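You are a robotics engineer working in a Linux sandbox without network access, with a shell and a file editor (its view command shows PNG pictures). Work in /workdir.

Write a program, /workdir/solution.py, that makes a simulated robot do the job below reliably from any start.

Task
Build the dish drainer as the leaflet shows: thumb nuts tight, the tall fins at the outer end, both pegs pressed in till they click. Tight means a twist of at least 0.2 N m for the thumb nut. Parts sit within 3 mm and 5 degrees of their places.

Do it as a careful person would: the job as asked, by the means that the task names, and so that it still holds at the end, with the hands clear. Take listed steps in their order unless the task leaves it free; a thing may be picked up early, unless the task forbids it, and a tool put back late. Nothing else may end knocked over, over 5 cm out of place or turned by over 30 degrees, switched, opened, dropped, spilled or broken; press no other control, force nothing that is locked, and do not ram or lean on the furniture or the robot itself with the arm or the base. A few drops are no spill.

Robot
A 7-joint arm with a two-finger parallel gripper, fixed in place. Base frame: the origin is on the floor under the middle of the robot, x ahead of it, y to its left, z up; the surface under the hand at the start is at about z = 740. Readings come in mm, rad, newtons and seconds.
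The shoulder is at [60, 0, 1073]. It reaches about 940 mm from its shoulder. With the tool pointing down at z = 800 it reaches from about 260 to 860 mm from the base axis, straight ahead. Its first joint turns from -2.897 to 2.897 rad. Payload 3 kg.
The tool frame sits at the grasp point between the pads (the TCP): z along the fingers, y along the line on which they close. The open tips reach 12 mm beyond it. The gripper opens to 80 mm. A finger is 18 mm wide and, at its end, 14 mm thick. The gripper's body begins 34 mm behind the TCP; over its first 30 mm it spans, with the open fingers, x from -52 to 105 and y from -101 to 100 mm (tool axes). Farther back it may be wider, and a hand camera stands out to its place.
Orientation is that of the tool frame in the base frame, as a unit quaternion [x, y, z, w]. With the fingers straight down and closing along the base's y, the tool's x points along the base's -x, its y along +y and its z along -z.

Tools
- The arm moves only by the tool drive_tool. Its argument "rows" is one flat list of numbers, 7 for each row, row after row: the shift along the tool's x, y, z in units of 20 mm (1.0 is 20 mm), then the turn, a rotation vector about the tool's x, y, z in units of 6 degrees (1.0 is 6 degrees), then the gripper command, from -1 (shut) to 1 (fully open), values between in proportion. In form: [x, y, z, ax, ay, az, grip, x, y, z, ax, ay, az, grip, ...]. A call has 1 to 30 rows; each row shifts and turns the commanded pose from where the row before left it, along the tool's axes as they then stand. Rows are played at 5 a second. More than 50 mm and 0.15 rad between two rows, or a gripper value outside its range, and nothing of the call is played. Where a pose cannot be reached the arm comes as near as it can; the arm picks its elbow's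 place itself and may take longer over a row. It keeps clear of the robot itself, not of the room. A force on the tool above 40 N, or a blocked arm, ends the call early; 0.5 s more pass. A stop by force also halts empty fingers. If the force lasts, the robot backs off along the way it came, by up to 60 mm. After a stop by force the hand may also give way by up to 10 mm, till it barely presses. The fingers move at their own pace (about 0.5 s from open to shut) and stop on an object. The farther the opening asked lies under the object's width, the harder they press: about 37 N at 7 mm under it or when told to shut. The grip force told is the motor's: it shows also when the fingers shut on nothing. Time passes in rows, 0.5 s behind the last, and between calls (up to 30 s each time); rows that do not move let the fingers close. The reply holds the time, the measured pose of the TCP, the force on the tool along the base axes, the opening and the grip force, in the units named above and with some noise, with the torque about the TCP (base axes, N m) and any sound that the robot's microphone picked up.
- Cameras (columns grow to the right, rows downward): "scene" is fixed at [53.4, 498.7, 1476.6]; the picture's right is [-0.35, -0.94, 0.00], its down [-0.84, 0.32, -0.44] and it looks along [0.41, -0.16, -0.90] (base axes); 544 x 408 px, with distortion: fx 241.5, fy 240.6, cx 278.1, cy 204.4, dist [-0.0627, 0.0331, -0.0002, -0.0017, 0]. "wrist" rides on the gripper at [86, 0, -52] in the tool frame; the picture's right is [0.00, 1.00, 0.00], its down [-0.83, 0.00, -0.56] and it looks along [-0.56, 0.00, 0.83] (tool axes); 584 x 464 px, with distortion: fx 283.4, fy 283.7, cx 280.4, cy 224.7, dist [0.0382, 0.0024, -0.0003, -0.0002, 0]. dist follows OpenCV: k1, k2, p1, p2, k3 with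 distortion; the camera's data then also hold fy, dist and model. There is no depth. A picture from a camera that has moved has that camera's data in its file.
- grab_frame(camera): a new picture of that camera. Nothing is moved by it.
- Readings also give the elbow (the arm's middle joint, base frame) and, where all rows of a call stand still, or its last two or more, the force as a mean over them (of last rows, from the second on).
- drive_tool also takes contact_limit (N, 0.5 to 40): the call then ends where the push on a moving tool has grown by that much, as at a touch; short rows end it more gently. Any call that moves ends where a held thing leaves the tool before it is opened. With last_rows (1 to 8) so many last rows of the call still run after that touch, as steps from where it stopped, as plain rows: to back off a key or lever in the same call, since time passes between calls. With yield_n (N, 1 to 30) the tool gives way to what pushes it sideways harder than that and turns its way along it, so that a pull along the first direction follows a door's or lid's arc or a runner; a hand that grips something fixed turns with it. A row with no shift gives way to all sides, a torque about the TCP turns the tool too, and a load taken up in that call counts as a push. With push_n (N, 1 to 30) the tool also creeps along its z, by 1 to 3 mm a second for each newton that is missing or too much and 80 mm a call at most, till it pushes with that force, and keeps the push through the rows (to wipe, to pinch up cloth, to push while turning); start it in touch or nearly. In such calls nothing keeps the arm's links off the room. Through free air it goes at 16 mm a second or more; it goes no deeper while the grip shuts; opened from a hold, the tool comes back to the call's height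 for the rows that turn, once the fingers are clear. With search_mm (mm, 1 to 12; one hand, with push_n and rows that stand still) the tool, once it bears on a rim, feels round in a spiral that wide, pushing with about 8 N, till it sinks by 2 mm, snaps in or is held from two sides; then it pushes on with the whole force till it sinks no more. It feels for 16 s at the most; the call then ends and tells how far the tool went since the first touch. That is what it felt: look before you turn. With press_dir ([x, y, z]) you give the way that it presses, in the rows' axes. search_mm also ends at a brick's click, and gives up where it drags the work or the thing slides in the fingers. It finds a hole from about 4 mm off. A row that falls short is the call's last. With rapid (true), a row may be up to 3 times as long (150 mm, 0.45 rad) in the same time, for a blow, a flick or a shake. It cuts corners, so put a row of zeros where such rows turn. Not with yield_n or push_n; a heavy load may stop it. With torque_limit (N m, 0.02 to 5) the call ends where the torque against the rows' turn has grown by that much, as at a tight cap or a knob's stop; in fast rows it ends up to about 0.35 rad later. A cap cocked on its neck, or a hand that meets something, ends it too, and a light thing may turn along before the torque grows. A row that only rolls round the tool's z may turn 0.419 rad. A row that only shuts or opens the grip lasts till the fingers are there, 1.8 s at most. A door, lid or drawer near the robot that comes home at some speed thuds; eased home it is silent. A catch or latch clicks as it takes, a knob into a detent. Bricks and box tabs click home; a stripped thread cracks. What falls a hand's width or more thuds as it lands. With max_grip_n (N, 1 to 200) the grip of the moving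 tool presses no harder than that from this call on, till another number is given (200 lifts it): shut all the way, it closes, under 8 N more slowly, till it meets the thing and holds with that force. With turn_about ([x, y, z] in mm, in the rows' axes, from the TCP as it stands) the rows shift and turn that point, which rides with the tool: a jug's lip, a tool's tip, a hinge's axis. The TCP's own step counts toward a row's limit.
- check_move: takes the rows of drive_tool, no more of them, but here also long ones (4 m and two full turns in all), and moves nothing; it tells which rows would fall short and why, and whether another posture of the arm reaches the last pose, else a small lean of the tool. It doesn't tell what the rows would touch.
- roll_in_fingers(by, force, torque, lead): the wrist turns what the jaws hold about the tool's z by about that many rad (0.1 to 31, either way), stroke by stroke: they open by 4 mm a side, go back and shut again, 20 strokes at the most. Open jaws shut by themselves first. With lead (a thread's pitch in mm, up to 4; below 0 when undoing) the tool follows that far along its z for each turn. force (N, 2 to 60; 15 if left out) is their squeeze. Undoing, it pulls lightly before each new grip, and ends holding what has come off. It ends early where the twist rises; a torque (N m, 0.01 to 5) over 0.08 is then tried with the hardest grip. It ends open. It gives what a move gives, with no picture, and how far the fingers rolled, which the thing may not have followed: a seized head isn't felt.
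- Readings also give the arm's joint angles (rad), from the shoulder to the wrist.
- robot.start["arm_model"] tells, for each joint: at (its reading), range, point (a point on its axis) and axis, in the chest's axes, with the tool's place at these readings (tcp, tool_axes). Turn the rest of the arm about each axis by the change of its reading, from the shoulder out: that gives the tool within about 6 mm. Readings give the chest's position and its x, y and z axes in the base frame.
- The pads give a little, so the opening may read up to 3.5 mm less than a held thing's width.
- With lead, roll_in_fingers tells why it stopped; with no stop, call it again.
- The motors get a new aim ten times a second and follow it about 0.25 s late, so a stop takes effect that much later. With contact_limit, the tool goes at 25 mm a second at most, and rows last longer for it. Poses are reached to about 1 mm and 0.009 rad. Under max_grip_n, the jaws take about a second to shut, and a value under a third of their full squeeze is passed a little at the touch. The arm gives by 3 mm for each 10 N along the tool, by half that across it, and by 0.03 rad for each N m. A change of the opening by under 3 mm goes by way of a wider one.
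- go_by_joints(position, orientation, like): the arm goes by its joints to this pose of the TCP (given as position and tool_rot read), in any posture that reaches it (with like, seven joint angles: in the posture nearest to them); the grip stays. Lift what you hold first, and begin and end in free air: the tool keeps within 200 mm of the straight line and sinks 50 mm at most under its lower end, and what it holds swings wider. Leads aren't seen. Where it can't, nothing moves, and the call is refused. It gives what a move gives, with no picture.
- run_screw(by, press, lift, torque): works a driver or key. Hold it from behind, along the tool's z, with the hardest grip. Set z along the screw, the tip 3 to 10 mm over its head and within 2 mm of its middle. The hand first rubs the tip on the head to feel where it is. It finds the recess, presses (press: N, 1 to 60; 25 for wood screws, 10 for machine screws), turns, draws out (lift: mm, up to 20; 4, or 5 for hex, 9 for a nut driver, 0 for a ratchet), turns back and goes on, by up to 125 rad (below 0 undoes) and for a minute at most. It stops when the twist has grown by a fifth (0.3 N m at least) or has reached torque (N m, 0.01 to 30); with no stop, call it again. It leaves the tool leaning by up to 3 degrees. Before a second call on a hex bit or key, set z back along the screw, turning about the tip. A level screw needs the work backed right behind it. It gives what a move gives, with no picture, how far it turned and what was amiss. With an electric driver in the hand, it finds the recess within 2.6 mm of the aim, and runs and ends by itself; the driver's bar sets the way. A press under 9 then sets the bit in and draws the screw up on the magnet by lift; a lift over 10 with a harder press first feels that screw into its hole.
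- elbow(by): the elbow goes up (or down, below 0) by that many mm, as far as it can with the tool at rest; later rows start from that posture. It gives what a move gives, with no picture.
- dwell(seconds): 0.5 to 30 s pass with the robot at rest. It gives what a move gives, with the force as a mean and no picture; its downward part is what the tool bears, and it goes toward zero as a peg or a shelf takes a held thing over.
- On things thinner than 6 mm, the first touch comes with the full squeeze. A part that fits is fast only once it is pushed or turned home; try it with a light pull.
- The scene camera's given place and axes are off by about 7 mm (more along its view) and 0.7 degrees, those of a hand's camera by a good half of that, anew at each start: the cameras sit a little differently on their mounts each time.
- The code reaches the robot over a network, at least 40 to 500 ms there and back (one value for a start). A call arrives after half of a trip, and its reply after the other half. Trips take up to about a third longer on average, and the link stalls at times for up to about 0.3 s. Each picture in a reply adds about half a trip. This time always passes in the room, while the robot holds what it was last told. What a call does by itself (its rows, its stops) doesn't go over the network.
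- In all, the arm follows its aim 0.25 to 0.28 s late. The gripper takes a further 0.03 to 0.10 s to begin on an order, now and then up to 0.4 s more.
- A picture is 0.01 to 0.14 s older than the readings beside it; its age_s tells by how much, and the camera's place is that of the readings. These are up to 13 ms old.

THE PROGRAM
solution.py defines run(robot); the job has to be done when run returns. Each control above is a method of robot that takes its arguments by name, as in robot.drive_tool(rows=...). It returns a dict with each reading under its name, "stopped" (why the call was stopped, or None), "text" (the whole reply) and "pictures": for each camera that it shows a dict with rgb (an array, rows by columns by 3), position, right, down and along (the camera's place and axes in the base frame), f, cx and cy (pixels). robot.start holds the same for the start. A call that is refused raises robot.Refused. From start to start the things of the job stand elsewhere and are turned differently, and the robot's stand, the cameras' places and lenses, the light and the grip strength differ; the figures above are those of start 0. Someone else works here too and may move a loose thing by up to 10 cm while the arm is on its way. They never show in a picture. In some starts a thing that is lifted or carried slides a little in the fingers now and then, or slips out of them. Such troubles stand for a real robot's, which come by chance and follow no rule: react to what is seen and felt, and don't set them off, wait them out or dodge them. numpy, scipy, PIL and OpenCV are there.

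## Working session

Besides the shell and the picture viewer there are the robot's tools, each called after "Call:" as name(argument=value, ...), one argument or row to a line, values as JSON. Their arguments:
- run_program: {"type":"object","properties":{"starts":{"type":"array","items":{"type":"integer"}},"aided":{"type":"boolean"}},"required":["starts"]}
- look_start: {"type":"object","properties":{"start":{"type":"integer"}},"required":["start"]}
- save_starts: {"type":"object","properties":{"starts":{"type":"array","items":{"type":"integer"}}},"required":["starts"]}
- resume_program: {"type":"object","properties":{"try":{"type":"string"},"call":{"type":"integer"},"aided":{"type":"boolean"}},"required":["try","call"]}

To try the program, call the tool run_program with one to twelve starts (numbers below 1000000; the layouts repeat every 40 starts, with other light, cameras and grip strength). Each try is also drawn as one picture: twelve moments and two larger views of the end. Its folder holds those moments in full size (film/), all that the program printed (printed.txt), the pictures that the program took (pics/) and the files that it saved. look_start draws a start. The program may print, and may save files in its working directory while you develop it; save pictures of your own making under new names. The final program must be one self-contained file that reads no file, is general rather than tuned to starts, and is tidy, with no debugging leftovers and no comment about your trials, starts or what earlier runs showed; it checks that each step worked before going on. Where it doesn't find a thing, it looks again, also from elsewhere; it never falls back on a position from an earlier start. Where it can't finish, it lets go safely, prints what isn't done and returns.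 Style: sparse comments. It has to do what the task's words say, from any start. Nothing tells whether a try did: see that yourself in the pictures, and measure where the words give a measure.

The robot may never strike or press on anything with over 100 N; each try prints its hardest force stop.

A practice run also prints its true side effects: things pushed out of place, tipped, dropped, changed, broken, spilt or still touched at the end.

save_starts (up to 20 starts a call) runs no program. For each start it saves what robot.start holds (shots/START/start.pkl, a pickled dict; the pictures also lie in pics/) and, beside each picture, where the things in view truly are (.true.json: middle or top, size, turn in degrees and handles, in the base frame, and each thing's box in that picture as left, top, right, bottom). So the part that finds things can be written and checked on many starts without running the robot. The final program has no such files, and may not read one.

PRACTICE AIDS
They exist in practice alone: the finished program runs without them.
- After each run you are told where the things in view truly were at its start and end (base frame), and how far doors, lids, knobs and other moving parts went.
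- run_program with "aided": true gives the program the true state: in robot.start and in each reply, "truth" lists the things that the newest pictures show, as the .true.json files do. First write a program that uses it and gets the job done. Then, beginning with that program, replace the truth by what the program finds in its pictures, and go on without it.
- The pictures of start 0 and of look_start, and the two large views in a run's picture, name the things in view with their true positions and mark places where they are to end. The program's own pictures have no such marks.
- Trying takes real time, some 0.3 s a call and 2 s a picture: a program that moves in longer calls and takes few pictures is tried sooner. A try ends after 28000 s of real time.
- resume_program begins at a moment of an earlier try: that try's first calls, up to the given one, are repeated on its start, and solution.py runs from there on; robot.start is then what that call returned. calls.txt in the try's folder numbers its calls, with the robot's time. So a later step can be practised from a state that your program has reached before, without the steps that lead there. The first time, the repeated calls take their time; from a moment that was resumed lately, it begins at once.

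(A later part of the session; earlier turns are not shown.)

```bash
cd /workdir; cat src/f_arm.py src/g_plan.py
```

```text
WRIST_RANGE = (-100.0, 175.0)


def to_polar(tool):
    """Azimuth, radius, height, turn of the wrist, and the tool's lean on two axes."""
    out = tool[:3, 3] - SHOULDER
    axes = (frame(yaw=-heading(out)) @ tool @ HAND_DOWN)[:3, :3]
    lean = np.cross(UP, axes[:, 2])
    lean *= angle(UP, axes[:, 2]) / max(norm(lean), 1e-9)
    turn = heading(Rotation.from_rotvec(-lean, degrees=True).apply(axes[:, 0]))
    return np.array([heading(out), norm(out[:2]), tool[2, 3], (turn + 135) % 360 - 135, *lean[:2]])


def from_polar(azimuth, radius, height, turn, side=0.0, inward=0.0):
    return (frame(*SHOULDER[:2], yaw=azimuth) @ twist([radius, 0, height, side, inward, 0])
            @ frame(yaw=turn) @ HAND_DOWN)


def posture(tool):
    """Where the elbow and the two wrist joints are for this pose; None if it is out of reach."""
    fingers = tool[:3, 2]
    hub = tool[:3, 3] - 207 * fingers - SHOULDER
    left = unit(cross(UP, hub))
    out = unit(cross(fingers, left))
    for _ in range(3):
        wrist = hub - 88 * out
        span, left = np.clip(norm(wrist), 200, 718), unit(cross(UP, wrist))
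        along = (326.6 ** 2 - 392.8 ** 2 + span ** 2) / (2 * span)
        elbow = unit(wrist) * along + cross(unit(wrist), left) * np.sqrt(326.6 ** 2 - along ** 2)
        forearm = unit(wrist - elbow + 0.215 * cross(left, wrist - elbow))
        hinge = cross(forearm, fingers)
        hinge = hinge * (1 if hinge @ left > -0.25 * norm(hinge) else -1) + 0.1 * left
        out = unit(cross(fingers, hinge))
    bend = np.degrees(np.arctan2(forearm @ out, forearm @ fingers))
    turn = np.degrees(np.arctan2(-tool[:3, 0] @ cross(out, fingers), -tool[:3, 0] @ out))
    if not (225 < norm(wrist) < 711 and -25 < bend < 165
            and WRIST_RANGE[0] <= (turn + 135) % 360 - 135 <= WRIST_RANGE[1]):
        return None
    return SHOULDER + elbow, SHOULDER + wrist, SHOULDER + hub


class Arm:
    """Moves the tool through poses given in the frame in which the pictures are measured."""

    def __init__(self, robot):
        self.robot, self.heard = robot, ''
        self.read(robot.start)
        self.see(robot.start)
        self.aim, self.doubt, self.opening = self.pose, 1.0, self.width

    def read(self, reply):
        self.reading = rigid(Rotation.from_quat(reply['tool_rot']).as_matrix(), reply['position'])
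        self.force, self.torque = np.array(reply['force']), np.array(reply['torque'])
        self.width, self.stopped = reply['grip_width'], reply.get('stopped')
        self.heard += str(reply.get('heard') or '')

    def see(self, reply):
        view = View(reply['pictures']['wrist'], self.width)
        self.bias = view.tool[:3, 3] - self.reading[:3, 3]
        return view

    def look(self):
        return self.see(self.robot.grab_frame(camera='wrist'))

    @property
    def pose(self):
        return shifted(self.reading, self.bias)

    def play(self, rows, **options):
        grip = float(np.clip(self.opening / 40 - 1, -1, 1))
        for first in range(0, len(rows), 30):
            flat = [float(value) for row in rows[first:first + 30] for value in (*row, grip)]
            self.read(self.robot.drive_tool(rows=flat, **options))
            if self.stopped and "row's line" in self.stopped:
                self.aim = shifted(self.aim, UP * (self.pose[2, 3] - self.aim[2, 3]))
                return False
            if self.stopped or 'push_n' in options:
                self.aim = self.pose
                return not self.stopped
        # Each stop scatters a little, so the commanded pose is estimated from several of them.
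        steps = 20 * norm(np.array(rows)[:, :3], axis=1)
        self.doubt += (0.003 * steps.sum()) ** 2 + 0.02
        if steps.any() and norm(self.force) < 2.5:
            gain = self.doubt / (self.doubt + 0.36 + (0.035 * steps.max()) ** 2)
            error = np.clip(untwist(inv(self.aim) @ self.pose), -4, 4)
            self.aim = self.aim @ twist(error * np.repeat([gain, 0.15], 3))
            self.doubt *= 1 - gain
        return True

    def go(self, *poses, step=45.0, turn=8.0, still=0, **options):
        """Goes through the poses in straight lines; False if the move was stopped."""
        rows = []
        for pose in poses:
            way = untwist(inv(self.aim) @ pose)
            count = int(max(1, np.ceil(norm(way[:3]) / step), np.ceil(norm(way[3:]) / turn)))
            for i in range(count):
                shift = Rotation.from_rotvec(-way[3:] * i / count, degrees=True).apply(way[:3])
                rows.append(np.r_[shift / 20, way[3:] / 6] / count)
            self.aim = pose
        return self.play(rows + [np.zeros(6)] * still, **options)

    def rise(self, by, **options):
        return self.go(shifted(self.aim, by * UP), **options)

    def roll(self, by, step, sink=0.0, still=0, **options):
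        count = int(np.ceil(abs(by) / step)) or 1
        self.aim = self.aim @ frame(z=sink, yaw=by)
        row = np.array([0, 0, sink / 20, 0, 0, by / 6]) / count
        return self.play([row] * count + [np.zeros(6)] * still, **options)

    def jaws(self, opening, squeeze=200):
        self.opening = opening
        self.play([np.zeros(6)], max_grip_n=squeeze)


def looking_at(point, bearing, slant, distance):
    """The pose of the tool from which the camera sees the point, clear of the fingers."""
    tool = frame(yaw=bearing, pitch=34 - slant) @ HAND_DOWN
    camera = tool @ CAMERA_MOUNT
    return shifted(tool, point - distance * (camera[:3, 2] - 0.15 * camera[:3, 1]) - camera[:3, 3])




HEADROOM = 140.0


def gap(points, boxes):
    """The least distance between the points and the boxes; negative if a point is inside."""
    low, high = boxes.min((0, 1)) - 30, boxes.max((0, 1)) + 30
    for axis in (2, 0, 1):
        points = points[(points[:, axis] > low[axis]) & (points[:, axis] < high[axis])]
    out = abs(points[:, None] - boxes.mean(1)) - (boxes[:, 1] - boxes[:, 0]) / 2
    return (norm(np.maximum(out, 0), axis=2) + np.minimum(out.max(2), 0)).min(initial=30.0)


def lowest(pose, boxes):
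    return pose[2, 3] + (boxes * pose[2, :3]).min(1).sum(1).min()


def finger_boxes(opening):
    return np.array([[(-9, side * opening / 2, -36), (9, side * (opening / 2 + 14), 12)] for side in (1, -1)])


def finger_gap(points, opening):
    sideways = abs(points[:, 1]) + FLARE * np.clip(points[:, 2] + 6, -25, 0)
    return gap(np.c_[points[:, 0], sideways, points[:, 2]], finger_boxes(opening)[:1])


def standoff(scene, tool):
    """The pose from which the tool comes in along its own axis."""
    return tool @ frame(z=-np.clip(scene.table + HEADROOM - tool[2, 3], 64, 125))


class Room:
    """The free space around the known parts, leaving out the one that is handled."""

    def __init__(self, scene, without=None):
        self.scene, self.table, self.without = scene, scene.table, without
        self.cloud = np.vstack([np.zeros((0, 3))]
                               + [part.skin for part in scene.parts if part is not without])
        self.cloud = self.cloud[self.cloud[:, 2] > scene.table + 2]
        self.tall = cKDTree(self.cloud[self.cloud[:, 2] > scene.table + 60])
        self.cells = {}

    def around(self, tool):
        middle = tool[:3, 3] - 90 * tool[:3, 2]
        cell = tuple(np.round(middle / 40))
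        if cell not in self.cells:
            self.cells[cell] = self.cloud[norm(self.cloud - 40 * np.array(cell), axis=1) < 230]
        return self.cells[cell]

    def gaps(self, tool, opening, load=None):
        """The room left to the fingers and the load, and to the rest of the hand and the arm."""
        near = lowest(tool, finger_boxes(opening)) - self.table + 2
        far = lowest(tool, BODY_BOXES) - self.table
        joints = posture(tool) if min(near, far) > 0 else None
        if joints is None:
            return -99.0, -99.0
        points = carry(inv(tool), self.around(tool))
        near = min(near, finger_gap(points, opening))
        if load is not None:
            pose, box = tool @ load[0], np.array([[load[1].low, load[1].high]])
            near = min(near, gap(carry(inv(pose), self.cloud), box), lowest(pose, box) - self.table)
        elbow, wrist, hub = joints
        links = np.array([hub, wrist, 0.8 * wrist + 0.2 * elbow, 0.6 * wrist + 0.4 * elbow])
        arm = min(self.tall.query(links, distance_upper_bound=110)[0].min(), links[:, 2].min() - self.table)
        return near, min(far, gap(points, BODY_BOXES), arm - 70)

    def crowding(self, tool, opening):
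        """A cost for the lack of room on the way in to this pose, and for an awkward wrist."""
        cost = 0.0
        for pose in (tool, standoff(self.scene, tool), tool @ frame(z=-40), tool @ frame(z=-16)):
            fingers, body = self.gaps(pose, opening)
            if fingers < 0.3 or body < 3:
                return np.inf
            cost = max(cost, 6 * ramp(fingers, 5, 0) ** 2 + 6 * ramp(body, 22, 0) ** 2)
        return cost + abs(to_polar(tool)[3] - 20) / 400 + angle(tool[:3, 2], -UP) / 25

    def route(self, start, goal, opening, load=None):
        """Poses that swing round the robot, as low as the things on the way allow."""
        a, b = to_polar(start), to_polar(goal)
        level = max(a[2], b[2], self.table + (HEADROOM + 12 if load is None else 0))
        stride, swing = (42, 7.5) if load is None else (26, 6)
        best, most = None, -np.inf
        for extra, radius in sorted(itertools.product(range(0, 351, 25), (900, 680, 560, 440)),
                                    key=lambda way: way[0] - way[1] / 4):
            stops = [a, a.copy(), b.copy(), b]
            for stop in stops[1:3]:
                stop[1:3] = min(stop[1], radius), level + extra
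            poses = []
            for p, q in zip(stops, stops[1:]):
                length = norm((q - p)[:3] * (np.radians(max(p[1], q[1])), 1, 1))
                turn = norm((q - p)[3:] + (q - p)[0] * np.eye(3)[0])
                count = int(np.ceil(max(length / stride, turn / swing)))
                poses += [from_polar(*(p + (q - p) * (i + 1) / count)) for i in range(count)]
            spare = np.inf
            for pose in poses:
                near = min(norm(pose[:3, 3] - end[:3, 3]) for end in (start, goal))
                spare = min(spare, min(self.gaps(pose, opening, load)) - min(20, 2 + near / 4))
                if spare <= most:
                    break
            if spare >= 0:
                return poses or [goal]
            if spare > most:
                best, most = poses, spare
        return best if most > -15 else None

    def sweep(self, tool):
        """A range through which the upright hand may turn here, as wide as there is room for."""
        turns = np.arange(-70.0, 161.0, 5.0)
        room = np.array([self.gaps(from_polar(*to_polar(tool)[:3], turn), 34)[1] for turn in turns])
        for margin, enough in ((18, 120), (14, 90), (10, 55), (7, 35), (4, 15)):
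            ends = np.flatnonzero(np.diff(np.r_[False, room > margin, False])).reshape(-1, 2)
            low, high = max(turns[ends - (0, 1)], key=np.ptp, default=(0, 0))
            if high - low >= enough:
                spare = max(0, high - low - 180) / 2
                return low + spare, high - spare
        raise Failed('there is no room to turn a nut')


class Grip:
    """A way to hold a part. The tool may come in askew: the closing fingers then turn the part."""

    def __init__(self, pose, approach, width, opening, cost):
        self.pose, self.approach = pose, approach
        self.width, self.opening, self.cost = width, opening, cost


def pinches(kind):
    """Each spot to grip by: the part's rest, the place, heading and width, and the ways to come in.

    A way is the play of the fingers, and the angles by which they lean and are turned.
    """
    def leaning(play, slant):
        return [(play, slant, 0), (play, -slant, 0)]

    square, flat = [(14, 0, 0), (6, 0, 0)], resting(kind, 90)
    plate = leaning(8, 6) + leaning(22, 18) + leaning(30, 33)
    if kind == 'rail':
        return [(resting(kind, 0, roll), (x, 0, 0), 0, 22 if roll == 90 else 20, square + leaning(16, 20))
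                for roll in (0, 90, 180) for x in (0, 27, -27, 54, -54, 84, -84)]
    if kind == 'nut':
        return [(resting(kind, pitch), (x, 0, 0), 0, 24.5, square) for pitch in (0, 90, 180) for x in (0, 5, -5)]
    if kind in FIN_HEIGHTS:
        height = FIN_HEIGHTS[kind]
        return [(frame(), (0, y, height - 3 * (height > 80) - y * y / 270), 90, 10, [(8, 0, 0), (3.5, 0, 0)] + plate)
                for y in (0, 25, -25)] + [(flat, (0.5 - height / 2, 0, 0), 0, 68.4, [(7.6, 0, 0)])]
    if kind == 'holder':
        wall = [(16, 0, 0), (24, 0, 26), (24, 0, -26)] + leaning(24, 15)
        return ([(resting(kind, pitch), (x, 0, z), 0, 58, [(18, 0, 0), (8, 0, 0)])
                 for pitch, z in ((0, 70), (90, 88), (180, 70)) for x in (0, 25, -25)]
                + [(frame(), (48.5, y, 74), 90, 3, wall) for y in (0, 8, -8)]
                + [(resting(kind, 0, 90), (x, -37, 28), 90, 3, wall[:1]) for x in (48.5, -48.5)])
    if kind == 'divider':
        return [(frame(), (0, 0, 94), 90, 5, square + plate), (flat, (43, 0, 0), 0, 50, square)]
    return [(frame(), (0, 0, 112), 0, 16.8, square + leaning(20, 20)),
            (flat, (50, 0, 0), 0, 16.8, square), (flat, (30, 0, 0), 0, 15, square)]


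@functools.lru_cache(None)
def grips(kind):
    skin, found = SHAPES[kind].skin, []
    for (rest, (x, y, z), yaw, width, ways), back, pitch in itertools.product(
            pinches(kind), (0, 180), (0, 12, -12, 24, -24, 36, -36, 48, -48)):
        ground = 3.0 if np.ptp(skin @ rest[2, :3]) > 12 else 1.2
        tips = 12 * np.cos(np.radians(pitch)) + 9 * np.sin(np.radians(abs(pitch)))
        spot, tool = inv(rest) @ frame(x, y, max(z, ground + tips), yaw + back), frame(pitch=pitch) @ HAND_DOWN
        if gap(carry(inv(spot @ tool), skin), BODY_BOXES) < 4:
            continue
        for rank, (play, slant, turn) in enumerate(ways):
            approach = spot @ frame(yaw=turn) @ tool @ frame(roll=slant)
            cost = abs(pitch) / 9 + np.hypot(x, y) / 20 + abs(slant + turn) / 4 + 1.5 * (rank > 0)
            if finger_gap(carry(inv(approach), skin), width + play) > 0.3:
                found.append(Grip(spot @ tool, approach, width, width + play, cost))
    return found


class Stop:
    """A pose, on another part or in the room, in which a held part may be let go."""

    def __init__(self, base, pose, engage=0.0, cost=0.0, rest=None):
        self.base, self.pose, self.engage, self.cost = base, pose, engage, cost
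        self.rest = pose if rest is None else rest
        self.final = base is not None and base.kind == 'slab'

    def place(self, pose):
        return pose if self.base is None else self.base.pose @ pose


def seat_stops(slab, kind, seat):
    """Ways to reach a seat, by the lean of the part and the height at which sliding in ends."""
    ways = {'nut': [(0, 5.7)], 'peg': [(0, 5.4)], 'divider': [(0, 0), (0, 10)],
            'short fin': [(0, 0), (3, 0.5), (5, 1.5), (7, 3), (9, 4), (11, 4)]}.get(kind, [(0, 0)])
    return [Stop(slab, seat @ frame(z=16 + height, pitch=lean) @ frame(z=-16) @ twin,
                 ENGAGE[kind] - height, rank, seat)
            for rank, (lean, height) in enumerate(ways) for twin in twins(kind)]


def rim_stops(holder, kind):
    """A fin that is held by its foot can be stood up across the holder's rim."""
    return [Stop(holder, frame(x, 0, 82) @ twin) for x in (-34, 34) for twin in twins(kind)]


def free_patches(room):
    """A few roomy points on the table, within easy reach."""
    grid = np.array([from_polar(azimuth, radius, 0, 0)[:2, 3]
                     for azimuth in range(-60, 121, 2) for radius in range(320, 700, 15)])
    inside = np.array([cv2.pointPolygonTest(room.scene.border, tuple(point), True) for point in grid])
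    space, headroom = (cKDTree(cloud[:, :2]).query(grid)[0] for cloud in (room.cloud, room.tall.data))
    merit = np.minimum(space, 60) + 0.3 * np.minimum(headroom, 220) + np.minimum(inside, 35)
    merit[(inside < 10) | (space < 25)] = 0
    for _ in range(5):
        if merit.max() > 0:
            best = grid[merit.argmax()]
            merit[norm(grid - best, axis=1) < 100] = 0
            yield best


def relay_stops(room, kind):
    """Where a part can be set down to be taken with another grip."""
    scene, stops = room.scene, []
    for stand, twin in itertools.product(scene.of('stand'), twins(kind)):
        if kind == 'peg':
            stops += [Stop(stand, frame(x, 0, 6) @ twin, 12) for x in STAND_HOLES]
        elif kind == 'divider':
            stops.append(Stop(stand, frame(STAND_SLOT, 0, 18) @ twin, 18))
    for holder in scene.loose('holder'):
        if kind in FIN_HEIGHTS and holder.pose[2, 2] > 0.999:
            stops += rim_stops(holder, kind)
    for patch, (pitch, roll) in itertools.product(free_patches(room), RESTS[kind]):
        if kind in ('peg', 'divider') and not pitch:
            continue
        # A nut is too low to be turned a full quarter in one grip, and is left to tip the rest.
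        for yaw, short in itertools.product(range(0, 360, 30), (0, 17, -17) if kind == 'nut' else (0,)):
            place = frame(*patch, scene.table, yaw)
            stops.append(Stop(None, place @ resting(kind, pitch + short, roll), 0, abs(short) / 4,
                              place @ resting(kind, pitch, roll) if short else None))
    free, others = [], {}
    for stop in stops:
        if stop.base not in others:
            others[stop.base] = cKDTree(np.vstack(
                [part.skin for part in scene.parts if part not in (stop.base, room.without)]))
        skin = carry(stop.place(stop.pose), SHAPES[kind].skin[::5])
        if others[stop.base].query(skin, distance_upper_bound=9)[0].min() > 9:
            free.append(stop)
    return free


class Planner:
    """Chooses the grips, and the relays between them, that bring a part to one of its last stops."""

    def __init__(self, scene, part, last_stops):
        self.room, self.kind, self.known = Room(scene, part), part.kind, {}
        self.last_stops = sorted(last_stops, key=lambda stop: stop.cost)
        self.grips = sorted(grips(part.kind), key=lambda grip: grip.cost)

    def remember(self, key, compute):
            self.known[key] = compute()

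    def crowding(self, tool, opening):
        if tool[2, 2] > 0.01 or abs(tool[2, 1]) > 0.6:
            return np.inf
        key = (*np.round(tool[:3].ravel(), 2) + 0.0, opening)
        return self.remember(key, lambda: self.room.crowding(tool, opening))

    def best_grip(self, pose, relays):
        """The least cost of going on from a pose with so many relays, the grip, and the pose to grip."""
        best, poses = (np.inf, None, None), [pose @ twin for twin in twins(self.kind)]
        for grip in self.grips:
            if grip.cost + 14 * relays >= best[0]:
                break
            if self.known.get((grip, relays)) == np.inf:
                continue
            for twin in poses:
                cost = grip.cost + self.crowding(twin @ grip.approach, grip.opening)
                if cost + 14 * relays < best[0]:
                    cost += self.remember((grip, relays), lambda: self.best_stop(grip.pose, grip, relays)[0])
                    best = min(best, (cost, grip, twin), key=lambda way: way[0])
        return best

    def onward(self, relays):
        """The relay stops from which the part can go on, the least costly first."""
        stops = self.remember('stops', lambda: relay_stops(self.room, self.kind))
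        costs = [stop.cost + self.remember((stop.place(stop.rest).tobytes(), relays), lambda: self.best_grip(
            stop.place(stop.rest), relays)[0]) for stop in stops]
        return sorted((way for way in zip(costs, stops) if way[0] < np.inf), key=lambda way: way[0])

    def best_stop(self, hold, grip, relays):
        """The least cost of going on with the part in the hand, and where to take it."""
        if relays:
            ways = self.remember(relays, lambda: self.onward(relays - 1))
        else:
            ways = [(stop.cost, stop) for stop in self.last_stops]
        best = np.inf, None
        for cost, stop in ways:
            if cost + 3 * relays >= best[0]:
                break
            cost += self.crowding(stop.place(stop.pose) @ hold, release(self.kind, grip, stop))
            best = min(best, (cost, stop), key=lambda way: way[0])
        return best


def release(kind, grip, stop):
    """How far the fingers open at a stop."""
    return min(grip.opening, grip.width + (3.5 if kind in FIN_HEIGHTS and stop.final else 9))
```

```bash
cd /workdir; cat src/h_job.py src/x_common.py src/y_dev.py
```

```text
STEPS = ([('rail', frame(RAIL_MIDDLE, y)) for y in RAIL_SIDES]
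         + [('nut', frame(x, y, RAIL_HEIGHT)) for x, y in STUDS]
         + [('tall fin', frame(RAIL_MIDDLE + x, 0, 1.5)) for x in NOTCHES[:3]]
         + [('short fin', frame(RAIL_MIDDLE + x, 0, 1.5)) for x in NOTCHES[3:]]
         + [('holder', frame(*FRAME)), ('divider', frame(*FRAME, 3.3))]
         + [('peg', frame(x, y, -12)) for x, y in SOCKETS])
THREAD_PITCH = 1.0
TIGHT = 0.28
TAPS = [0.6 * np.sqrt(i) * np.array([np.cos(2.4 * i), np.sin(2.4 * i), 0]) for i in range(1, 13)]


class Scout:
    """Travelling and looking: keeps the scene up to date."""

    def __init__(self, robot):
        self.arm, self.scene = Arm(robot), Scene()
        self.slab = self.held = self.grip = self.in_hand = None
        self.last_seen = {}

    def travel(self, goal):
        arm, load = self.arm, self.held and (self.in_hand, self.held.shape)
        poses = Room(self.scene, self.held).route(arm.aim, goal, max(arm.opening, arm.width), load)
        if poses is None:
            raise Setback('there is no free way')
        arrived = arm.go(*poses, step=49, turn=8.5, still=1)
        self.check_hold()
        if not arrived or norm((arm.pose - goal)[:3, 3]) > 12:
            note('  travel', arm.stopped, (arm.pose - goal)[:3, 3])  #dbg
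            arm.aim = arm.pose
            arm.rise(30, step=15, contact_limit=15)
            raise Setback('the arm was stopped on its way')

    def check_hold(self):
        arm = self.arm
        if self.held and (arm.width < 0.3 * self.grip.width or 'left the tool' in (arm.stopped or '')):
            part, self.held = self.held, None
            note('  LOST', arm.pose[:3, 3], arm.stopped, arm.heard)  #dbg
            part.pose = arm.pose @ self.in_hand
            self.forget(part)
            arm.aim = arm.pose
            arm.rise(max(20, self.scene.table + HEADROOM + 12 - arm.pose[2, 3]), step=20)
            raise Setback(f'the {part.kind} slipped out of the fingers')

    def forget(self, part):
        self.scene.parts.remove(part)
        self.last_seen[part.kind] = np.r_[part.middle[:2], self.scene.table + 20]

    def look(self):
        view = self.arm.look()
        if self.held:
            self.held.pose = view.tool @ self.in_hand
        return view

    def look_from(self, poses, count=9):
        views, room = [], Room(self.scene, self.held)
        if not self.held:
            self.arm.opening = 80
        for pose in poses:
            if len(views) < count and min(room.gaps(pose, 80)) > 20:
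                with contextlib.suppress(Setback):
                    self.travel(pose)
                    views.append(self.look())
        return views

    def look_over(self, point, distance=310):
        ways = ((-55, 30), (0, 12), (55, 30), (0, 48), (25, 52), (-25, 52), (110, 30))
        return self.look_from([looking_at(point, heading(point - SHOULDER) + turn, slant, distance + further)
                               for further in (0, 70) for turn, slant in ways], 3)

    def survey(self):
        scene, views = self.scene, []
        bearings = sorted(range(-45, 100, 28), reverse=bool(to_polar(self.arm.aim)[0] > 25))
        for radius, lean in ((440, 10), (520, -5), (380, 0)):
            views += self.look_from([from_polar(b, radius, 1090, 0, 0, lean) for b in bearings])
            scene.balance(views)
            self.slab = spot_slab(scene, views)
            if self.slab:
                break
            bearings.reverse()
        else:
            raise Failed('the slab was not found')
        scene.parts = [self.slab]
        leaflet = spot_leaflet(scene, views, self.slab)
        scene.parts.append(leaflet)
        top = self.slab.pose[:3, 3]
        for ways in (((-70, 29, 280), (0, 6, 270), (0, 52, 270), (70, 29, 280)),
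                     ((100, 25, 320), (35, 45, 300), (-35, 15, 300), (-100, 25, 320))):
            views += self.look_from([looking_at(top, heading(top - SHOULDER) + turn, *way)
                                     for turn, *way in ways])
            if calibrate(scene, self.slab, views) > 0.75:
                break
        else:
            raise Failed('the slab could not be measured')
        scene.settle(leaflet, views)
        note('mount', untwist(inv(CAMERA_MOUNT) @ scene.mount), 'table', scene.table, len(views))  #dbg
        take_stock(scene, views, top, 620)
        self.find_all()
        scene.border = cv2.convexHull(np.float32(np.vstack([part.skin[:, :2] for part in scene.parts])))

    def forget_what_is_gone(self, views):
        """Drops the loose things that are no longer in their places; tells if there were any."""
        scene = self.scene
        gone = [part for part in scene.parts if part.kind in ENGAGE and part.seat is None
                and part is not self.held and is_gone(scene, part, views)]
        for tray in scene.of('rack') + scene.of('stand'):
            load = [part for part in scene.parts if part.kind in ENGAGE and part.seat is None
                    and (abs(carry(inv(tray.pose), part.middle)) < tray.shape.high)[:2].all()]
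            if set(load) & set(gone) and is_gone(scene, tray, views):
                gone = list(dict.fromkeys(gone + load + [tray]))
        for part in gone:
            note('  GONE', part.kind, part.middle)  #dbg
            self.forget(part)
        return bool(gone)

    def find_fallen(self, kind, views, place):
        """Searches the pictures for a part that may lie anyhow, and makes sure from close by."""
        scene = self.scene
        guess, likeness = spot_fallen(scene, views, kind, place, 190)
        if likeness < 0.3:
            return False
        scene.parts.append(guess)
        close = self.look_over(guess.middle, 190 + 0.3 * norm(guess.shape.high - guess.shape.low))
        scene.parts.remove(guess)
        part, likeness = spot_fallen(scene, close or views, kind, guess.middle, 40)
        if likeness > LIKE:
            part.stray = True
            scene.parts.append(part)
        return likeness > LIKE

    def find_all(self):
        """Looks from ever more places until all things are accounted for."""
        scene, middle = self.scene, to_polar(self.slab.pose)[0]
        places = [from_polar(middle + turn, radius, scene.table, 0)[:3, 3] for radius, turn in
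                  ((700, 25), (700, 0), (720, -25), (680, -45), (400, -40), (350, 0), (400, 40), (650, 50))]
        for kind in filter(scene.lacks, STOCK):
            last = [self.last_seen[kind]] if kind in self.last_seen else []
            nearest = sorted(places, key=lambda place: norm(place - last[0])) if last else places
            for place in last + nearest + last:
                views = self.look_over(place)
                if not views:
                    continue
                self.forget_what_is_gone(views)
                if last and kind in ENGAGE:
                    while scene.lacks(kind) and self.find_fallen(kind, views, place):
                        pass
                else:
                    take_stock(scene, views, place, 280)
                if not scene.lacks(kind):
                    break
            else:
                raise Failed(f'a {kind} was not found')

    def measure(self, base, view):
        """Corrects the pose of the slab, or of another part on which something is set down."""
        scene, before = self.scene, base.pose
        scene.fit(base, [view], before, np.array([0.4, 0.4, 0.02, 0.01, 0.01, 0.15]) * (1 if base is self.slab else 5))
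        share, count = scene.support(base, [view])
        note('  ' + base.kind, untwist(inv(before) @ base.pose).round(1)[[0, 1, 5]], '%.2f %d' % (share, count))  #dbg
        if base is self.slab:
            if share < 0.6 and count > 30:
                self.relocate_slab()
            self.follow_slab()

    def follow_slab(self):
        for part in self.scene.parts:
            if part.seat is not None:
                part.pose = self.slab.pose @ part.seat

    def relocate_slab(self):
        scene, slab = self.scene, self.slab
        views = self.look_over(slab.middle + 30 * UP, 380)
        others, scene.parts = scene.parts, []
        rough = spot_slab(scene, views)
        scene.parts = others
        trials = []
        for pose in [slab.pose] + ([rough.pose] if rough else []):
            for span, turn in ((12, 4), (2, 1)):
                slab.pose = pose
                self.follow_slab()
                likeness, pose = scene.settle(slab, views, span, turn), slab.pose
            trials.append((likeness, pose))
        likeness, slab.pose = max(trials, key=lambda trial: trial[0])
        self.follow_slab()
        note('  WARN slab relocated', slab.middle, '%.2f' % likeness)  #dbg
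        if likeness < 0.55:
            raise Failed('the slab was lost')
        raise Setback('the slab has moved')


class Hand(Scout):
    """Picking parts up and setting them down."""

    def pick(self, part, grip):
        arm, scene = self.arm, self.scene
        tool = part.pose @ grip.approach
        note('pick', part.kind, part.middle, 'w', grip.width, 'at', grip.pose[:3, 3].round(), 'tool', to_polar(tool)[3:].round(), 'cost %.0f' % grip.cost)  #dbg
        arm.opening = max(grip.opening, 56)
        self.travel(standoff(scene, tool))
        view = self.look()
        before = part.pose  #dbg
        if self.forget_what_is_gone([view]):
            raise Setback('something has been moved')
        likeness = scene.settle(part, [view], 4, 2)
        note('  seen %.2f' % likeness, untwist(inv(before) @ part.pose).round(1))  #dbg
        tool = part.pose @ grip.approach
        arm.opening = grip.opening
        arrived = arm.go(tool @ frame(z=-36), step=18) and arm.go(tool, step=4, contact_limit=6)
        arrived = arrived or norm((arm.pose - tool)[:3, 3]) < 3
        if arrived:
            arm.jaws(0)
        note('  width', arm.width, arm.force, untwist(inv(tool) @ arm.pose).round(1), arm.stopped)  #dbg
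        if arrived and abs(arm.width - grip.width + 0.5) < 2.4 and arm.width > 1:
            offset = untwist(inv(arm.pose) @ tool) * (1, 0, 1, 0, 1, 0)
            self.held, self.grip, self.in_hand = part, grip, twist(offset) @ inv(grip.pose)
            free = arm.rise(28, step=7, **({'contact_limit': 12} if part.stray else {}))
            self.check_hold()
            if free:
                arm.rise(30, step=15)
                return self.check_hold()
            arm.go(tool, step=4, contact_limit=12)
        self.let_go(grip.opening)
        self.forget(part)
        grip.cost += 3
        raise Setback(f'the {part.kind} could not be picked up')

    def let_go(self, opening):
        arm = self.arm
        arm.jaws(opening)
        self.held = None
        arm.go(arm.aim @ frame(z=-24), step=6)
        arm.go(arm.aim @ frame(z=-40), step=20, still=1)

    def measure_held(self, view):
        """Corrects the part's pose in the fingers, where it may have slid."""
        part, scene = self.held, self.scene
        trials = []
        for spans, spread, penalty in ((np.zeros(6), (0.4, 0.15, 0.4, 0.2, 0.6, 0.2), 0),
                                       ((10, 0, 12, 0, 14, 0), (2, 0.15, 2, 0.2, 3, 0.2), 0.1)):
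            part.pose = view.tool @ self.in_hand
            scene.search(part, [view], view.tool, spans, 21)
            scene.fit(part, [view], view.tool, spread, (4, 3, 2, 2))
            trials.append((scene.support(part, [view])[0] - penalty, part.pose))
            note('  in hand %.2f' % (trials[-1][0] + penalty), untwist(inv(view.tool) @ part.pose @ inv(self.in_hand)).round(1))  #dbg
        _, part.pose = max(trials, key=lambda trial: trial[0])
        self.in_hand = inv(view.tool) @ part.pose

    def tool_for(self, stop, height=0.0):
        return shifted(stop.place(stop.pose) @ inv(self.in_hand), height * UP)

    def height_over(self, stop):
        return self.arm.pose[2, 3] - self.tool_for(stop)[2, 3]

    def is_down(self, stop):
        self.check_hold()
        note('  down', (self.arm.pose - self.tool_for(stop))[:3, 3].round(1), self.arm.force, (self.arm.stopped or '')[8:40])  #dbg
        return self.height_over(stop) < (2.0 if 0 < stop.engage < 8 else 3.5)

    def lower(self, stop):
        self.arm.rise(-self.height_over(stop) - 2.5, step=2 if stop.engage > 8 else 1.2, contact_limit=5)
        return self.is_down(stop)

    def tap_around(self, stop, scale):
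        """Tries places around the aim; dragging a long part over the rim would turn it in the fingers."""
        error = self.height_over(stop) - stop.engage
        if self.held.kind == 'peg' and abs(error) > 1.8:
            # The picture fixes the tip but for its distance, which the touch now tells.
            ray = self.arm.pose[:3, :3] @ (self.in_hand - self.scene.mount)[:3, 3]
            self.in_hand = shifted(self.in_hand, -error / ray[2] * ray @ self.arm.pose[:3, :3])
            note('  WARN tip', error)  #dbg
        for offset in TAPS:
            self.arm.rise(4, step=4)
            self.arm.go(shifted(self.tool_for(stop, self.height_over(stop)), scale * offset))
            if self.lower(stop):
                return True
        return False

    def feel_around(self, stop):
        down = [float(value) for value in -self.arm.aim[2, :3]]
        self.arm.play([np.zeros(6)] * 5, push_n=8, search_mm=3, press_dir=down)
        note('  search')  #dbg
        return self.is_down(stop)

    def slide_in(self, stop):
        """Lowers the held part at a stop, feeling for the opening if it catches."""
        arm, kind = self.arm, self.held.kind
        for scale in (1.0, 1.4, 1.8):
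            self.travel(self.tool_for(stop, stop.engage + 28))
            view = self.look()
            self.measure_held(view)
            if stop.base:
                self.measure(stop.base, view)
            for height in (14, 8, 4):
                arm.go(self.tool_for(stop, stop.engage + height), step=6, turn=2)
                self.check_hold()
            if self.lower(stop) or self.lower(stop):
                return
            if stop.engage and (self.tap_around(stop, scale) if kind in ('peg', 'divider')
                                else self.feel_around(stop)):
                return
            arm.rise(stop.engage + 20 - self.height_over(stop), step=5)
            self.check_hold()
        raise Setback(f'the {kind} did not go in')

    def press(self):
        arm = self.arm
        arm.heard = ''
        for _ in range(16):
            arm.rise(-1.3, step=0.7)
            note('  press', arm.force[2], arm.heard)  #dbg
            if 'snap' in arm.heard or 'click' in arm.heard:
                return
            self.check_hold()
            if arm.force[2] > 26:
                break
        arm.rise(30, step=3)
        raise Setback('the peg did not click')

    def set_down(self, stop):
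        part = self.held
        note('  to', stop.base and stop.base.kind, stop.place(stop.pose)[:3, 3].round(), 'up', stop.pose[2, :3].round(1), 'tool', to_polar(self.tool_for(stop))[3:].round())  #dbg
        self.slide_in(stop)
        if stop.final and part.kind == 'peg':
            self.press()
        self.let_go(release(part.kind, self.grip, stop))
        part.pose, part.stray = stop.place(stop.rest), True
        if stop.base is None and stop.rest is not stop.pose:
            self.forget(part)

    def put_aside(self):
        """Sets the held part down anywhere, best where it stands upright."""
        part = self.held
        stops = relay_stops(Room(self.scene, part), part.kind)
        for stop in stops:
            stop.cost += 10 * (1 - stop.rest[2, 2])
        _, stop = Planner(self.scene, part, stops).best_stop(inv(self.in_hand), self.grip, 0)
        if stop is None:
            raise Failed(f'there is no room to put the {part.kind} down')
        self.set_down(stop)

    def bring(self, parts, stops):
        """Takes one of the parts to one of the stops or a relay further; returns the part if it is there."""
        planners = [Planner(self.scene, part, stops) for part in parts]
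        for relays in range(4):
            options = [(*planner.best_grip(part.pose, relays), part, planner)
                       for part, planner in zip(parts, planners)]
            _, grip, pose, part, planner = min(options, key=lambda option: option[0])
            if grip:
                part.pose = pose
                stop = planner.best_stop(grip.pose, grip, relays)[1]
                note('plan', relays) if relays else 0  #dbg
                self.pick(part, grip)
                self.set_down(stop)
                return None if relays else part
        raise NoWay(f'no way was found to pick up the {parts[0].kind}')


class Job(Hand):
    """The steps of the leaflet."""

    def open_steps(self):
        return [(kind, seat) for kind, seat in STEPS if not any(part.seat is seat for part in self.scene.parts)]

    def move_holder(self, fin):
        """Brings the holder to where a fin that lies flat can be stood up on its rim."""
        scene, stops = self.scene, []
        holder, = scene.of('holder')
        home = holder.pose
        for stop in relay_stops(Room(scene, holder), 'holder'):
            if stop.pose[2, 2] > 0.99:
                holder.pose = stop.pose
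                planner = Planner(scene, fin, rim_stops(holder, fin.kind))
                stop.cost = min(grip.cost + planner.best_stop(grip.pose, grip, 0)[0]
                                for grip in planner.grips if grip.width > 60)
                stops.append(stop)
        holder.pose = home
        note('move holder', sorted(round(min(s.cost, 99)) for s in stops)[:5])  #dbg
        self.bring([holder], stops)

    def screw(self, nut):
        """Runs a nut down its stud stroke by stroke, then twists it until it resists enough."""
        arm = self.arm
        stud = to_polar(nut.pose @ frame(z=16.5) @ HAND_DOWN)[:3]
        low, high = Room(self.scene, nut).sweep(from_polar(*stud, 0))
        start, turned, snug = from_polar(*stud, high), 0.0, False
        arm.opening = 36
        self.travel(shifted(start, 45 * UP))
        for height in (25, 12):
            arm.go(shifted(start, height * UP), step=10)
        arm.go(start, step=3, contact_limit=6)
        note('  sweep', low, high, (arm.pose - start)[:3, 3], arm.stopped)  #dbg
        for _ in range(int(3200 / (high - low)) + 6):
            arm.jaws(0, 200 if snug else 9)
            if abs(arm.width - 24.8) > 2.5:
                break
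            if snug:
                for _ in range(int(min(high - low, 60) / 3)):
                    arm.roll(3, 3, still=2)
                    note('   twist', arm.torque[2])  #dbg
                    if arm.torque[2] > TIGHT:
                        return self.let_go(34)
                snug = arm.torque[2] > 0.08
            else:
                sink = THREAD_PITCH * (high - low) / 360 + (turned < 300)
                snug = not arm.roll(high - low, 20, sink, torque_limit=0.1)
            turned += high - to_polar(arm.pose)[3]
            note('  stroke %.0f' % turned, arm.width, arm.force, arm.torque[2], (arm.stopped or '')[8:50])  #dbg
            arm.jaws(34)
            arm.roll(to_polar(arm.aim)[3] - high, 23.9)
            arm.go(start)
        self.let_go(36)
        self.forget(nut)
        raise Setback('a nut did not get tight')

    def is_seated(self, part, views):
        scene, seat = self.scene, self.slab.pose @ part.seat
        scene.fit(part, views, seat, (1, 1, 1, 0.3, 3 if part.kind in FIN_HEIGHTS else 0.3, 0.3), (6, 4, 3, 2))
        shift, turn = norm(part.middle - carry(seat, part.shape.middle)), norm(untwist(inv(seat) @ part.pose)[3:])
        likeness = scene.likeness(part, views)
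        note('  sits', part.kind, untwist(inv(seat) @ part.pose).round(1), '%.2f' % likeness)  #dbg
        part.pose = seat
        return shift < 2.7 and turn < 4.5 and likeness > 0.35

    def check(self, part, views):
        """Makes sure that a part is in its seat, if in doubt from close by; else its step is open again."""
        if self.is_seated(part, views):
            return True
        views = self.look_over(part.middle, 230)
        self.scene.settle(self.slab, views, 1, 0.3)
        self.follow_slab()
        if self.is_seated(part, views):
            return True
        note('  WARN not seated', part.kind)  #dbg
        self.forget(part)
        return False

    def attempt(self, kind, seat):
        if self.held:
            self.put_aside()
        self.find_all()
        loose = self.scene.loose(kind)
        parts = [part for part in loose if part.stray] or loose
        try:
            part = self.bring(parts, seat_stops(self.slab, kind, seat))
        except NoWay:
            if kind not in FIN_HEIGHTS or not self.scene.loose('holder') or self.scene.of('holder')[0].stray:
                raise
            return self.move_holder(parts[0])
        if part:
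            part.seat = seat
            if kind == 'nut':
                self.screw(part)
            view = self.look()
            with contextlib.suppress(Setback):
                self.measure(self.slab, view)
            self.check(part, [view])

    def install(self, kind, seat):
        for _ in range(12):
            try:
                self.attempt(kind, seat)
            except Setback as setback:
                print(f'Trying again: {setback}.')
                note('  SETBACK', setback)  #dbg
            if any(part.seat is seat for part in self.scene.parts):
                return
        raise Failed(f'the {kind} could not be put in its place')

    def inspect(self):
        """Looks the drainer over once more for parts that have been pushed out of place."""
        views = [view for x in (-60, 120) for view in self.look_over(carry(self.slab.pose, (x, 0, 45)))]
        self.scene.settle(self.slab, views, 2, 1)
        self.follow_slab()
        for part in list(self.scene.parts):
            if part.seat is not None and part.kind not in ('rail', 'nut', 'peg'):
                self.check(part, self.scene.best_views(part, views, 3))

    def give_up(self):
        with contextlib.suppress(Failed, Setback):
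            if self.held:
                self.put_aside()
        if self.held:
            self.arm.rise(self.scene.table - self.arm.pose[2, 3], step=4, contact_limit=4)
            self.let_go(self.grip.opening)


def run(robot):
    robot = Spy(robot)  #dbg
    grips.cache_clear()
    job = Job(robot)
    try:
        job.survey()
        for _ in range(3):
            for kind, seat in job.open_steps():
                job.install(kind, seat)
            job.inspect()
            if not job.open_steps():
                print('The drainer is built.')
                return
    except (Failed, robot.Refused) as trouble:
        print(f'Stopped: {trouble}.')
        job.give_up()
    print('Not done:', ', '.join(kind for kind, _ in job.open_steps()))
KINDS={'drainer slab':'slab','notched rail':'rail','tall plate fin':'tall fin','short plate fin':'short fin','cutlery holder':'holder','cutlery divider':'divider','drying peg':'peg','thumb nut':'nut','peg holder':'stand','fin holder':'rack'}
def true_parts(things):
    out=[]
    for t in things:
        k=KINDS.get(t['name'])
        if k: out.append(Part(k,frame(t['centre'][0],t['centre'][1],t['foot_top_z'][0]+(17 if k=='slab' else 0),t.get('yaw',0))))
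    return out
def overlay(scene,view,parts=None,k=2):
    im=cv2.resize(view.rgb[:,:,::-1].astype(np.uint8),None,fx=k,fy=k,interpolation=cv2.INTER_CUBIC)
    for part in (scene.parts if parts is None else parts):
        _,px,n=scene.outline(part,view)
        if not len(px): continue
        off,st=view.nearest_edges(px,n,2)
        for p,o,s in zip(px,off,st):
            cv2.circle(im,tuple(int(a) for a in np.round((p*k+(k-1)/2)*16)),10*k,(0,255,0) if abs(o)<1 and s>2.5 else (255,0,255),-1,cv2.LINE_AA,4)
    return im[::-1,::-1].copy()
import pickle,traceback,time
np.set_printoptions(suppress=True,precision=1,linewidth=200)
SPY=None
def note(*a): print('%4.0f'%(SPY.last['time_s'] if SPY else 0),*[round(float(x),2) if isinstance(x,(float,np.floating)) else x for x in a],file=LOG,flush=True)
LOG=open('log.txt','w') if 'lib' not in globals().get('__mode__','') else None
class Spy:
    def __init__(s,robot):
        global SPY; SPY=s
        s.r=robot; s.start=robot.start; s.Refused=robot.Refused; s.n=0; s.last=robot.start; s.truth=robot.start.get('truth',[])
    def __getattr__(s,name):
        f=getattr(s.r,name)
        def call(**kw):
            o=f(**kw); s.n+=1
            if 'position' in o: s.last=o
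            if 'truth' in o: s.truth=o['truth']
            if o.get('heard'): note('  HEARD',o['heard'])
            s.reply=o
            return o
        return call
_look=Hand.look
def look(self):
    v=_look(self); r=self.arm.robot; n=r.n
    o={**r.last,**r.reply,'mount':self.scene.mount,'tint':self.scene.tint,'parts':[(p.kind,p.pose,p.seat) for p in self.scene.parts],'held':self.scene.parts.index(self.held) if self.held else None}
    pickle.dump(o,open('p%04d.pkl'%n,'wb')); note('  [p%04d]'%n)
    return v
Hand.look=look
_run=run
def run(robot):
    try: _run(robot)
    except Exception: note(traceback.format_exc()); print(traceback.format_exc()[-600:])
    note('END')
```

```bash
cd /workdir; cat tmp/lib.py tmp/c4.py tmp/sm.py tmp/ed.py tmp/ov.py tmp/lay2.py tmp/feas.py; ls runs
```

```text
import glob,pickle,time,sys,os
_src=''.join(open(f).read() for f in sorted(glob.glob('/workdir/src/[a-w]_*.py')))
open('/workdir/tmp/_all.py','w').write(_src)
exec(compile(_src,'/workdir/tmp/_all.py','exec'))
np.set_printoptions(suppress=True,precision=2,linewidth=200)
def note(*a): print(*a) if 'QUIET' not in os.environ else 0
exec(open('/workdir/src/x_common.py').read())
def load(f):
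    o=pickle.load(open(f,'rb')); v=View(o['pictures']['wrist'],o['grip_width']); v.o=o; return v
STARTS=(0,1,3,4,8,10,12,22,24,30,32,38)
def survey(s): return [load(f'/workdir/runs/009_start{s}/{n}.pkl') for n in 'v0 v1 v2 v3 v4 v5 c0 c1 c2 c3'.split()]
def truths(views):
    seen={}
    for v in views:
        for t in v.o.get('truth',[]): seen[(t['name'],tuple(t['centre']))]=t
    return list(seen.values())
GT=pickle.load(open('/workdir/tmp/gt.pkl','rb'))
def gt_scene(s):
    sc=Scene(); sc.mount=GT[s][0].copy(); sc.parts=[Part(k,p) for k,p in GT[s][1]]; sc.table=sc.of('slab')[0].pose[2,3]-17; return sc
exec(open('/workdir/tmp/lib.py').read())
for s in STARTS:
    g=gt_scene(s); V=survey(s); sc=Scene(); sc.balance(V[:6])
    slab=spot_slab(sc,V[:6]); print(s,'%.2f'%slab.dbg,untwist(inv(g.of('slab')[0].pose)@slab.pose).round(1),end=' ')
    sc.parts=[slab]; lf=spot_leaflet(sc,V[:6],slab); sc.parts.append(lf); t=time.time()
    calibrate(sc,slab,V); print('leaf %.2f'%lf.dbg,np.array(slab.all),untwist(inv(g.of('slab')[0].pose)@slab.pose).round(1),untwist(inv(g.mount)@sc.mount).round(1)[:3],'%.1f'%(time.time()-t))
import sys,glob,re
for d in sorted(sum([glob.glob('/workdir/runs/%s*'%a) for a in sys.argv[1:]],[])):
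    try: L=open(d+'/log.txt').read().splitlines()
    except: print(d,'no log'); continue
    print('==',d.split('/')[-1],L[-1].strip(),open(d+'/printed.txt').read()[-200:].strip())
    cur=''; n=0; pic=''
    for i,l in enumerate(L):
        w=l.split()
        if '[p' in l: pic=w[1]
        if ' pick ' in l: cur=' '.join(w[2:4]).split('[')[0]; n=0
        bad=any(k in l for k in('SETBACK','GONE','LOST','travel','Error','File "','put down','WARN')) or ('HEARD' in l and 'snap' not in l)
        if 'found' in l and i>35: bad=True
        if 'down True' in l: n+=1; bad=n>1
        nums=lambda s:[float(x) for x in re.findall(r'-?\d+\.?\d*',s)]
        if 'sits' in l:
            v=nums(l.split('[')[1]); bad=max(map(abs,v[:6]))>2.4 or v[6]<0.5
        if 'in hand' in l and 'in hand' not in L[i-1] and i+1<len(L):
            a,b=nums(l.split('hand')[1]),nums(L[i+1].split('hand')[1]); 
            if b[0]>a[0]+0.1 or a[0]<0.5: bad=True; l+=' ->'+L[i+1].split('hand')[1]
        if '  slab [' in l: v=nums(l.split('[')[1]); bad=max(map(abs,v[:2]))>1.5 or v[3]<0.6
        if 'seen' in l: v=nums(l.split('seen')[1]); bad=v[0]<0.6 or max(map(abs,v[1:]))>3
        if bad: print('  ',cur,pic,re.sub(' +',' ',l)[:150])
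def sub(p,a,b,c=1):
    p='/workdir/src/'+p; s=open(p).read(); assert a in s,(p,a); open(p,'w').write(s.replace(a,b) if c==0 else s.replace(a,b,c))
def cut(p,a,b,new):
    p='/workdir/src/'+p; s=open(p).read(); i=s.index(a); j=s.index(b,i) if b else len(s); open(p,'w').write(s[:i]+new+s[j:])
exec(open('/workdir/tmp/lib.py').read())
# ov.py out cols scale files...
def scene_of(v):
    sc=Scene(); sc.mount=v.o['mount']
    for k,p,s in v.o['parts']:
        q=Part(k,p); q.seat=s; sc.parts.append(q)
    sc.table=sc.of('slab')[0].pose[2,3]-17 if sc.of('slab') else 740
    return sc
if __name__=='__main__':
    out,cols,k=sys.argv[1],int(sys.argv[2]),float(sys.argv[3]); ims=[]
    for f in sys.argv[4:]:
        v=load(f); im=cv2.resize(overlay(scene_of(v),v,[] if 'RAW' in os.environ else None),None,fx=k/2,fy=k/2,interpolation=cv2.INTER_AREA)
        cv2.putText(im,f.split('/')[-1][:-4],(3,16),0,0.55,(0,0,255),2); ims.append(im)
    while len(ims)%cols: ims.append(np.zeros_like(ims[0]))
    cv2.imwrite(out,np.vstack([np.hstack(ims[i:i+cols]) for i in range(0,len(ims),cols)]))
exec(open('/workdir/tmp/lib.py').read()); import json
def layout(s):
    seen={}
    for c in ('scene','wrist'):
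        for t in json.load(open(f'/workdir/shots/{s}/pics/000_{c}.true.json'))['things']: seen[(t['name'],tuple(t['centre']))]=t
    sc=Scene(); sc.parts=[p for p in true_parts(seen.values()) if p.kind not in('peg','rack','stand')]; slab=sc.of('slab')[0]
    fins=sc.of('tall fin')+sc.of('short fin')
    if len(fins)==6: sc.parts.append(Part('rack',frame(*np.mean([f.pose[:2,3] for f in fins],0),740,heading(fins[0].pose[:3,0]))))
    pegs=[p for p in true_parts(seen.values()) if p.kind in('peg','stand')]
    for d in sc.of('divider'):
        if pegs and carry(inv(d.pose),pegs[0].pose[:3,3])[0]<0: d.pose=d.pose@frame(yaw=180)
        sc.parts.append(Part('stand',d.pose@frame(56,0,-18)))
        sc.parts+=[Part('peg',d.pose@frame(x,0,-12)) for x in(56,112)]
    out=slab.pose[:3,1]*np.sign(slab.pose[:2,1]@slab.pose[:2,3])
    sc.parts.append(Part('leaflet',frame(*slab.pose[:2,3],740,heading(out))@frame(130)))
    sc.border=cv2.convexHull(np.vstack([p.skin[:,:2] for p in sc.parts]).astype(np.float32))
    return sc
def logged(f):
    o=pickle.load(open(f,'rb')); sc=Scene(); sc.mount=o['mount']; sc.parts=[Part(k,p) for k,p,s in o['parts']]; sc.table=sc.of('slab')[0].pose[2,3]-17
    sc.border=cv2.convexHull(np.vstack([p.skin[:,:2] for p in sc.parts]).astype(np.float32)); return sc
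def scenes(a):
    if a.isdigit(): return layout(int(a))
    if a[0]=='g':
        sc=gt_scene(int(a[1:])); sc.border=cv2.convexHull(np.vstack([p.skin[:,:2] for p in sc.parts]).astype(np.float32)); return sc
    d=glob.glob(f'/workdir/runs/0[12][0-9]_start{a[1:]}')[-1]; L=open(d+'/log.txt').read(); i=L.index('[p0',L.index(' pick ')); return logged(d+'/'+L[i+1:i+6]+'.pkl')
exec(open('/workdir/tmp/lay2.py').read())
for a in sys.argv[1:]:
    sc=scenes(a); slab=sc.of('slab')[0]; out=[]; t=time.time()
    for kind,seat in STEPS:
        if not sc.loose(kind): out.append('?'); continue
        for relays in range(2):
            c,g,_,p=min([(*Planner(sc,p,seat_stops(slab,kind,seat)).best_grip(p.pose,relays),p) for p in sc.loose(kind)],key=lambda o:o[0])
            if g: break
        tag='RELAY'*relays
        if kind=='nut':
            try: tag+='<%d>'%np.ptp(Room(sc,p).sweep(slab.pose@seat@grips('nut')[0].pose))
            except Failed: tag+='<NONE>'
        out.append('%s%.0f%s'%(kind[0],c,tag)); p.seat=seat; p.pose=slab.pose@seat
    print(a,' '.join(out),'%.0fs'%(time.time()-t),flush=True)
002_start1
004_start0
005_start0
006_start0
007_start0
008_start0
008_start3
009_start0
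009_start1
009_start10
009_start12
009_start22
009_start24
009_start3
009_start30
009_start32
009_start38
009_start4
009_start8
010_start0
011_start0
012_start0
013_start0
014_start0
015_start0
016_start0
017_start0
018_start41
018_start42
018_start43
019_start44
019_start45
019_start46
019_start47
019_start48
019_start49
019_start50
019_start51
019_start52
019_start53
019_start54
019_start55
```

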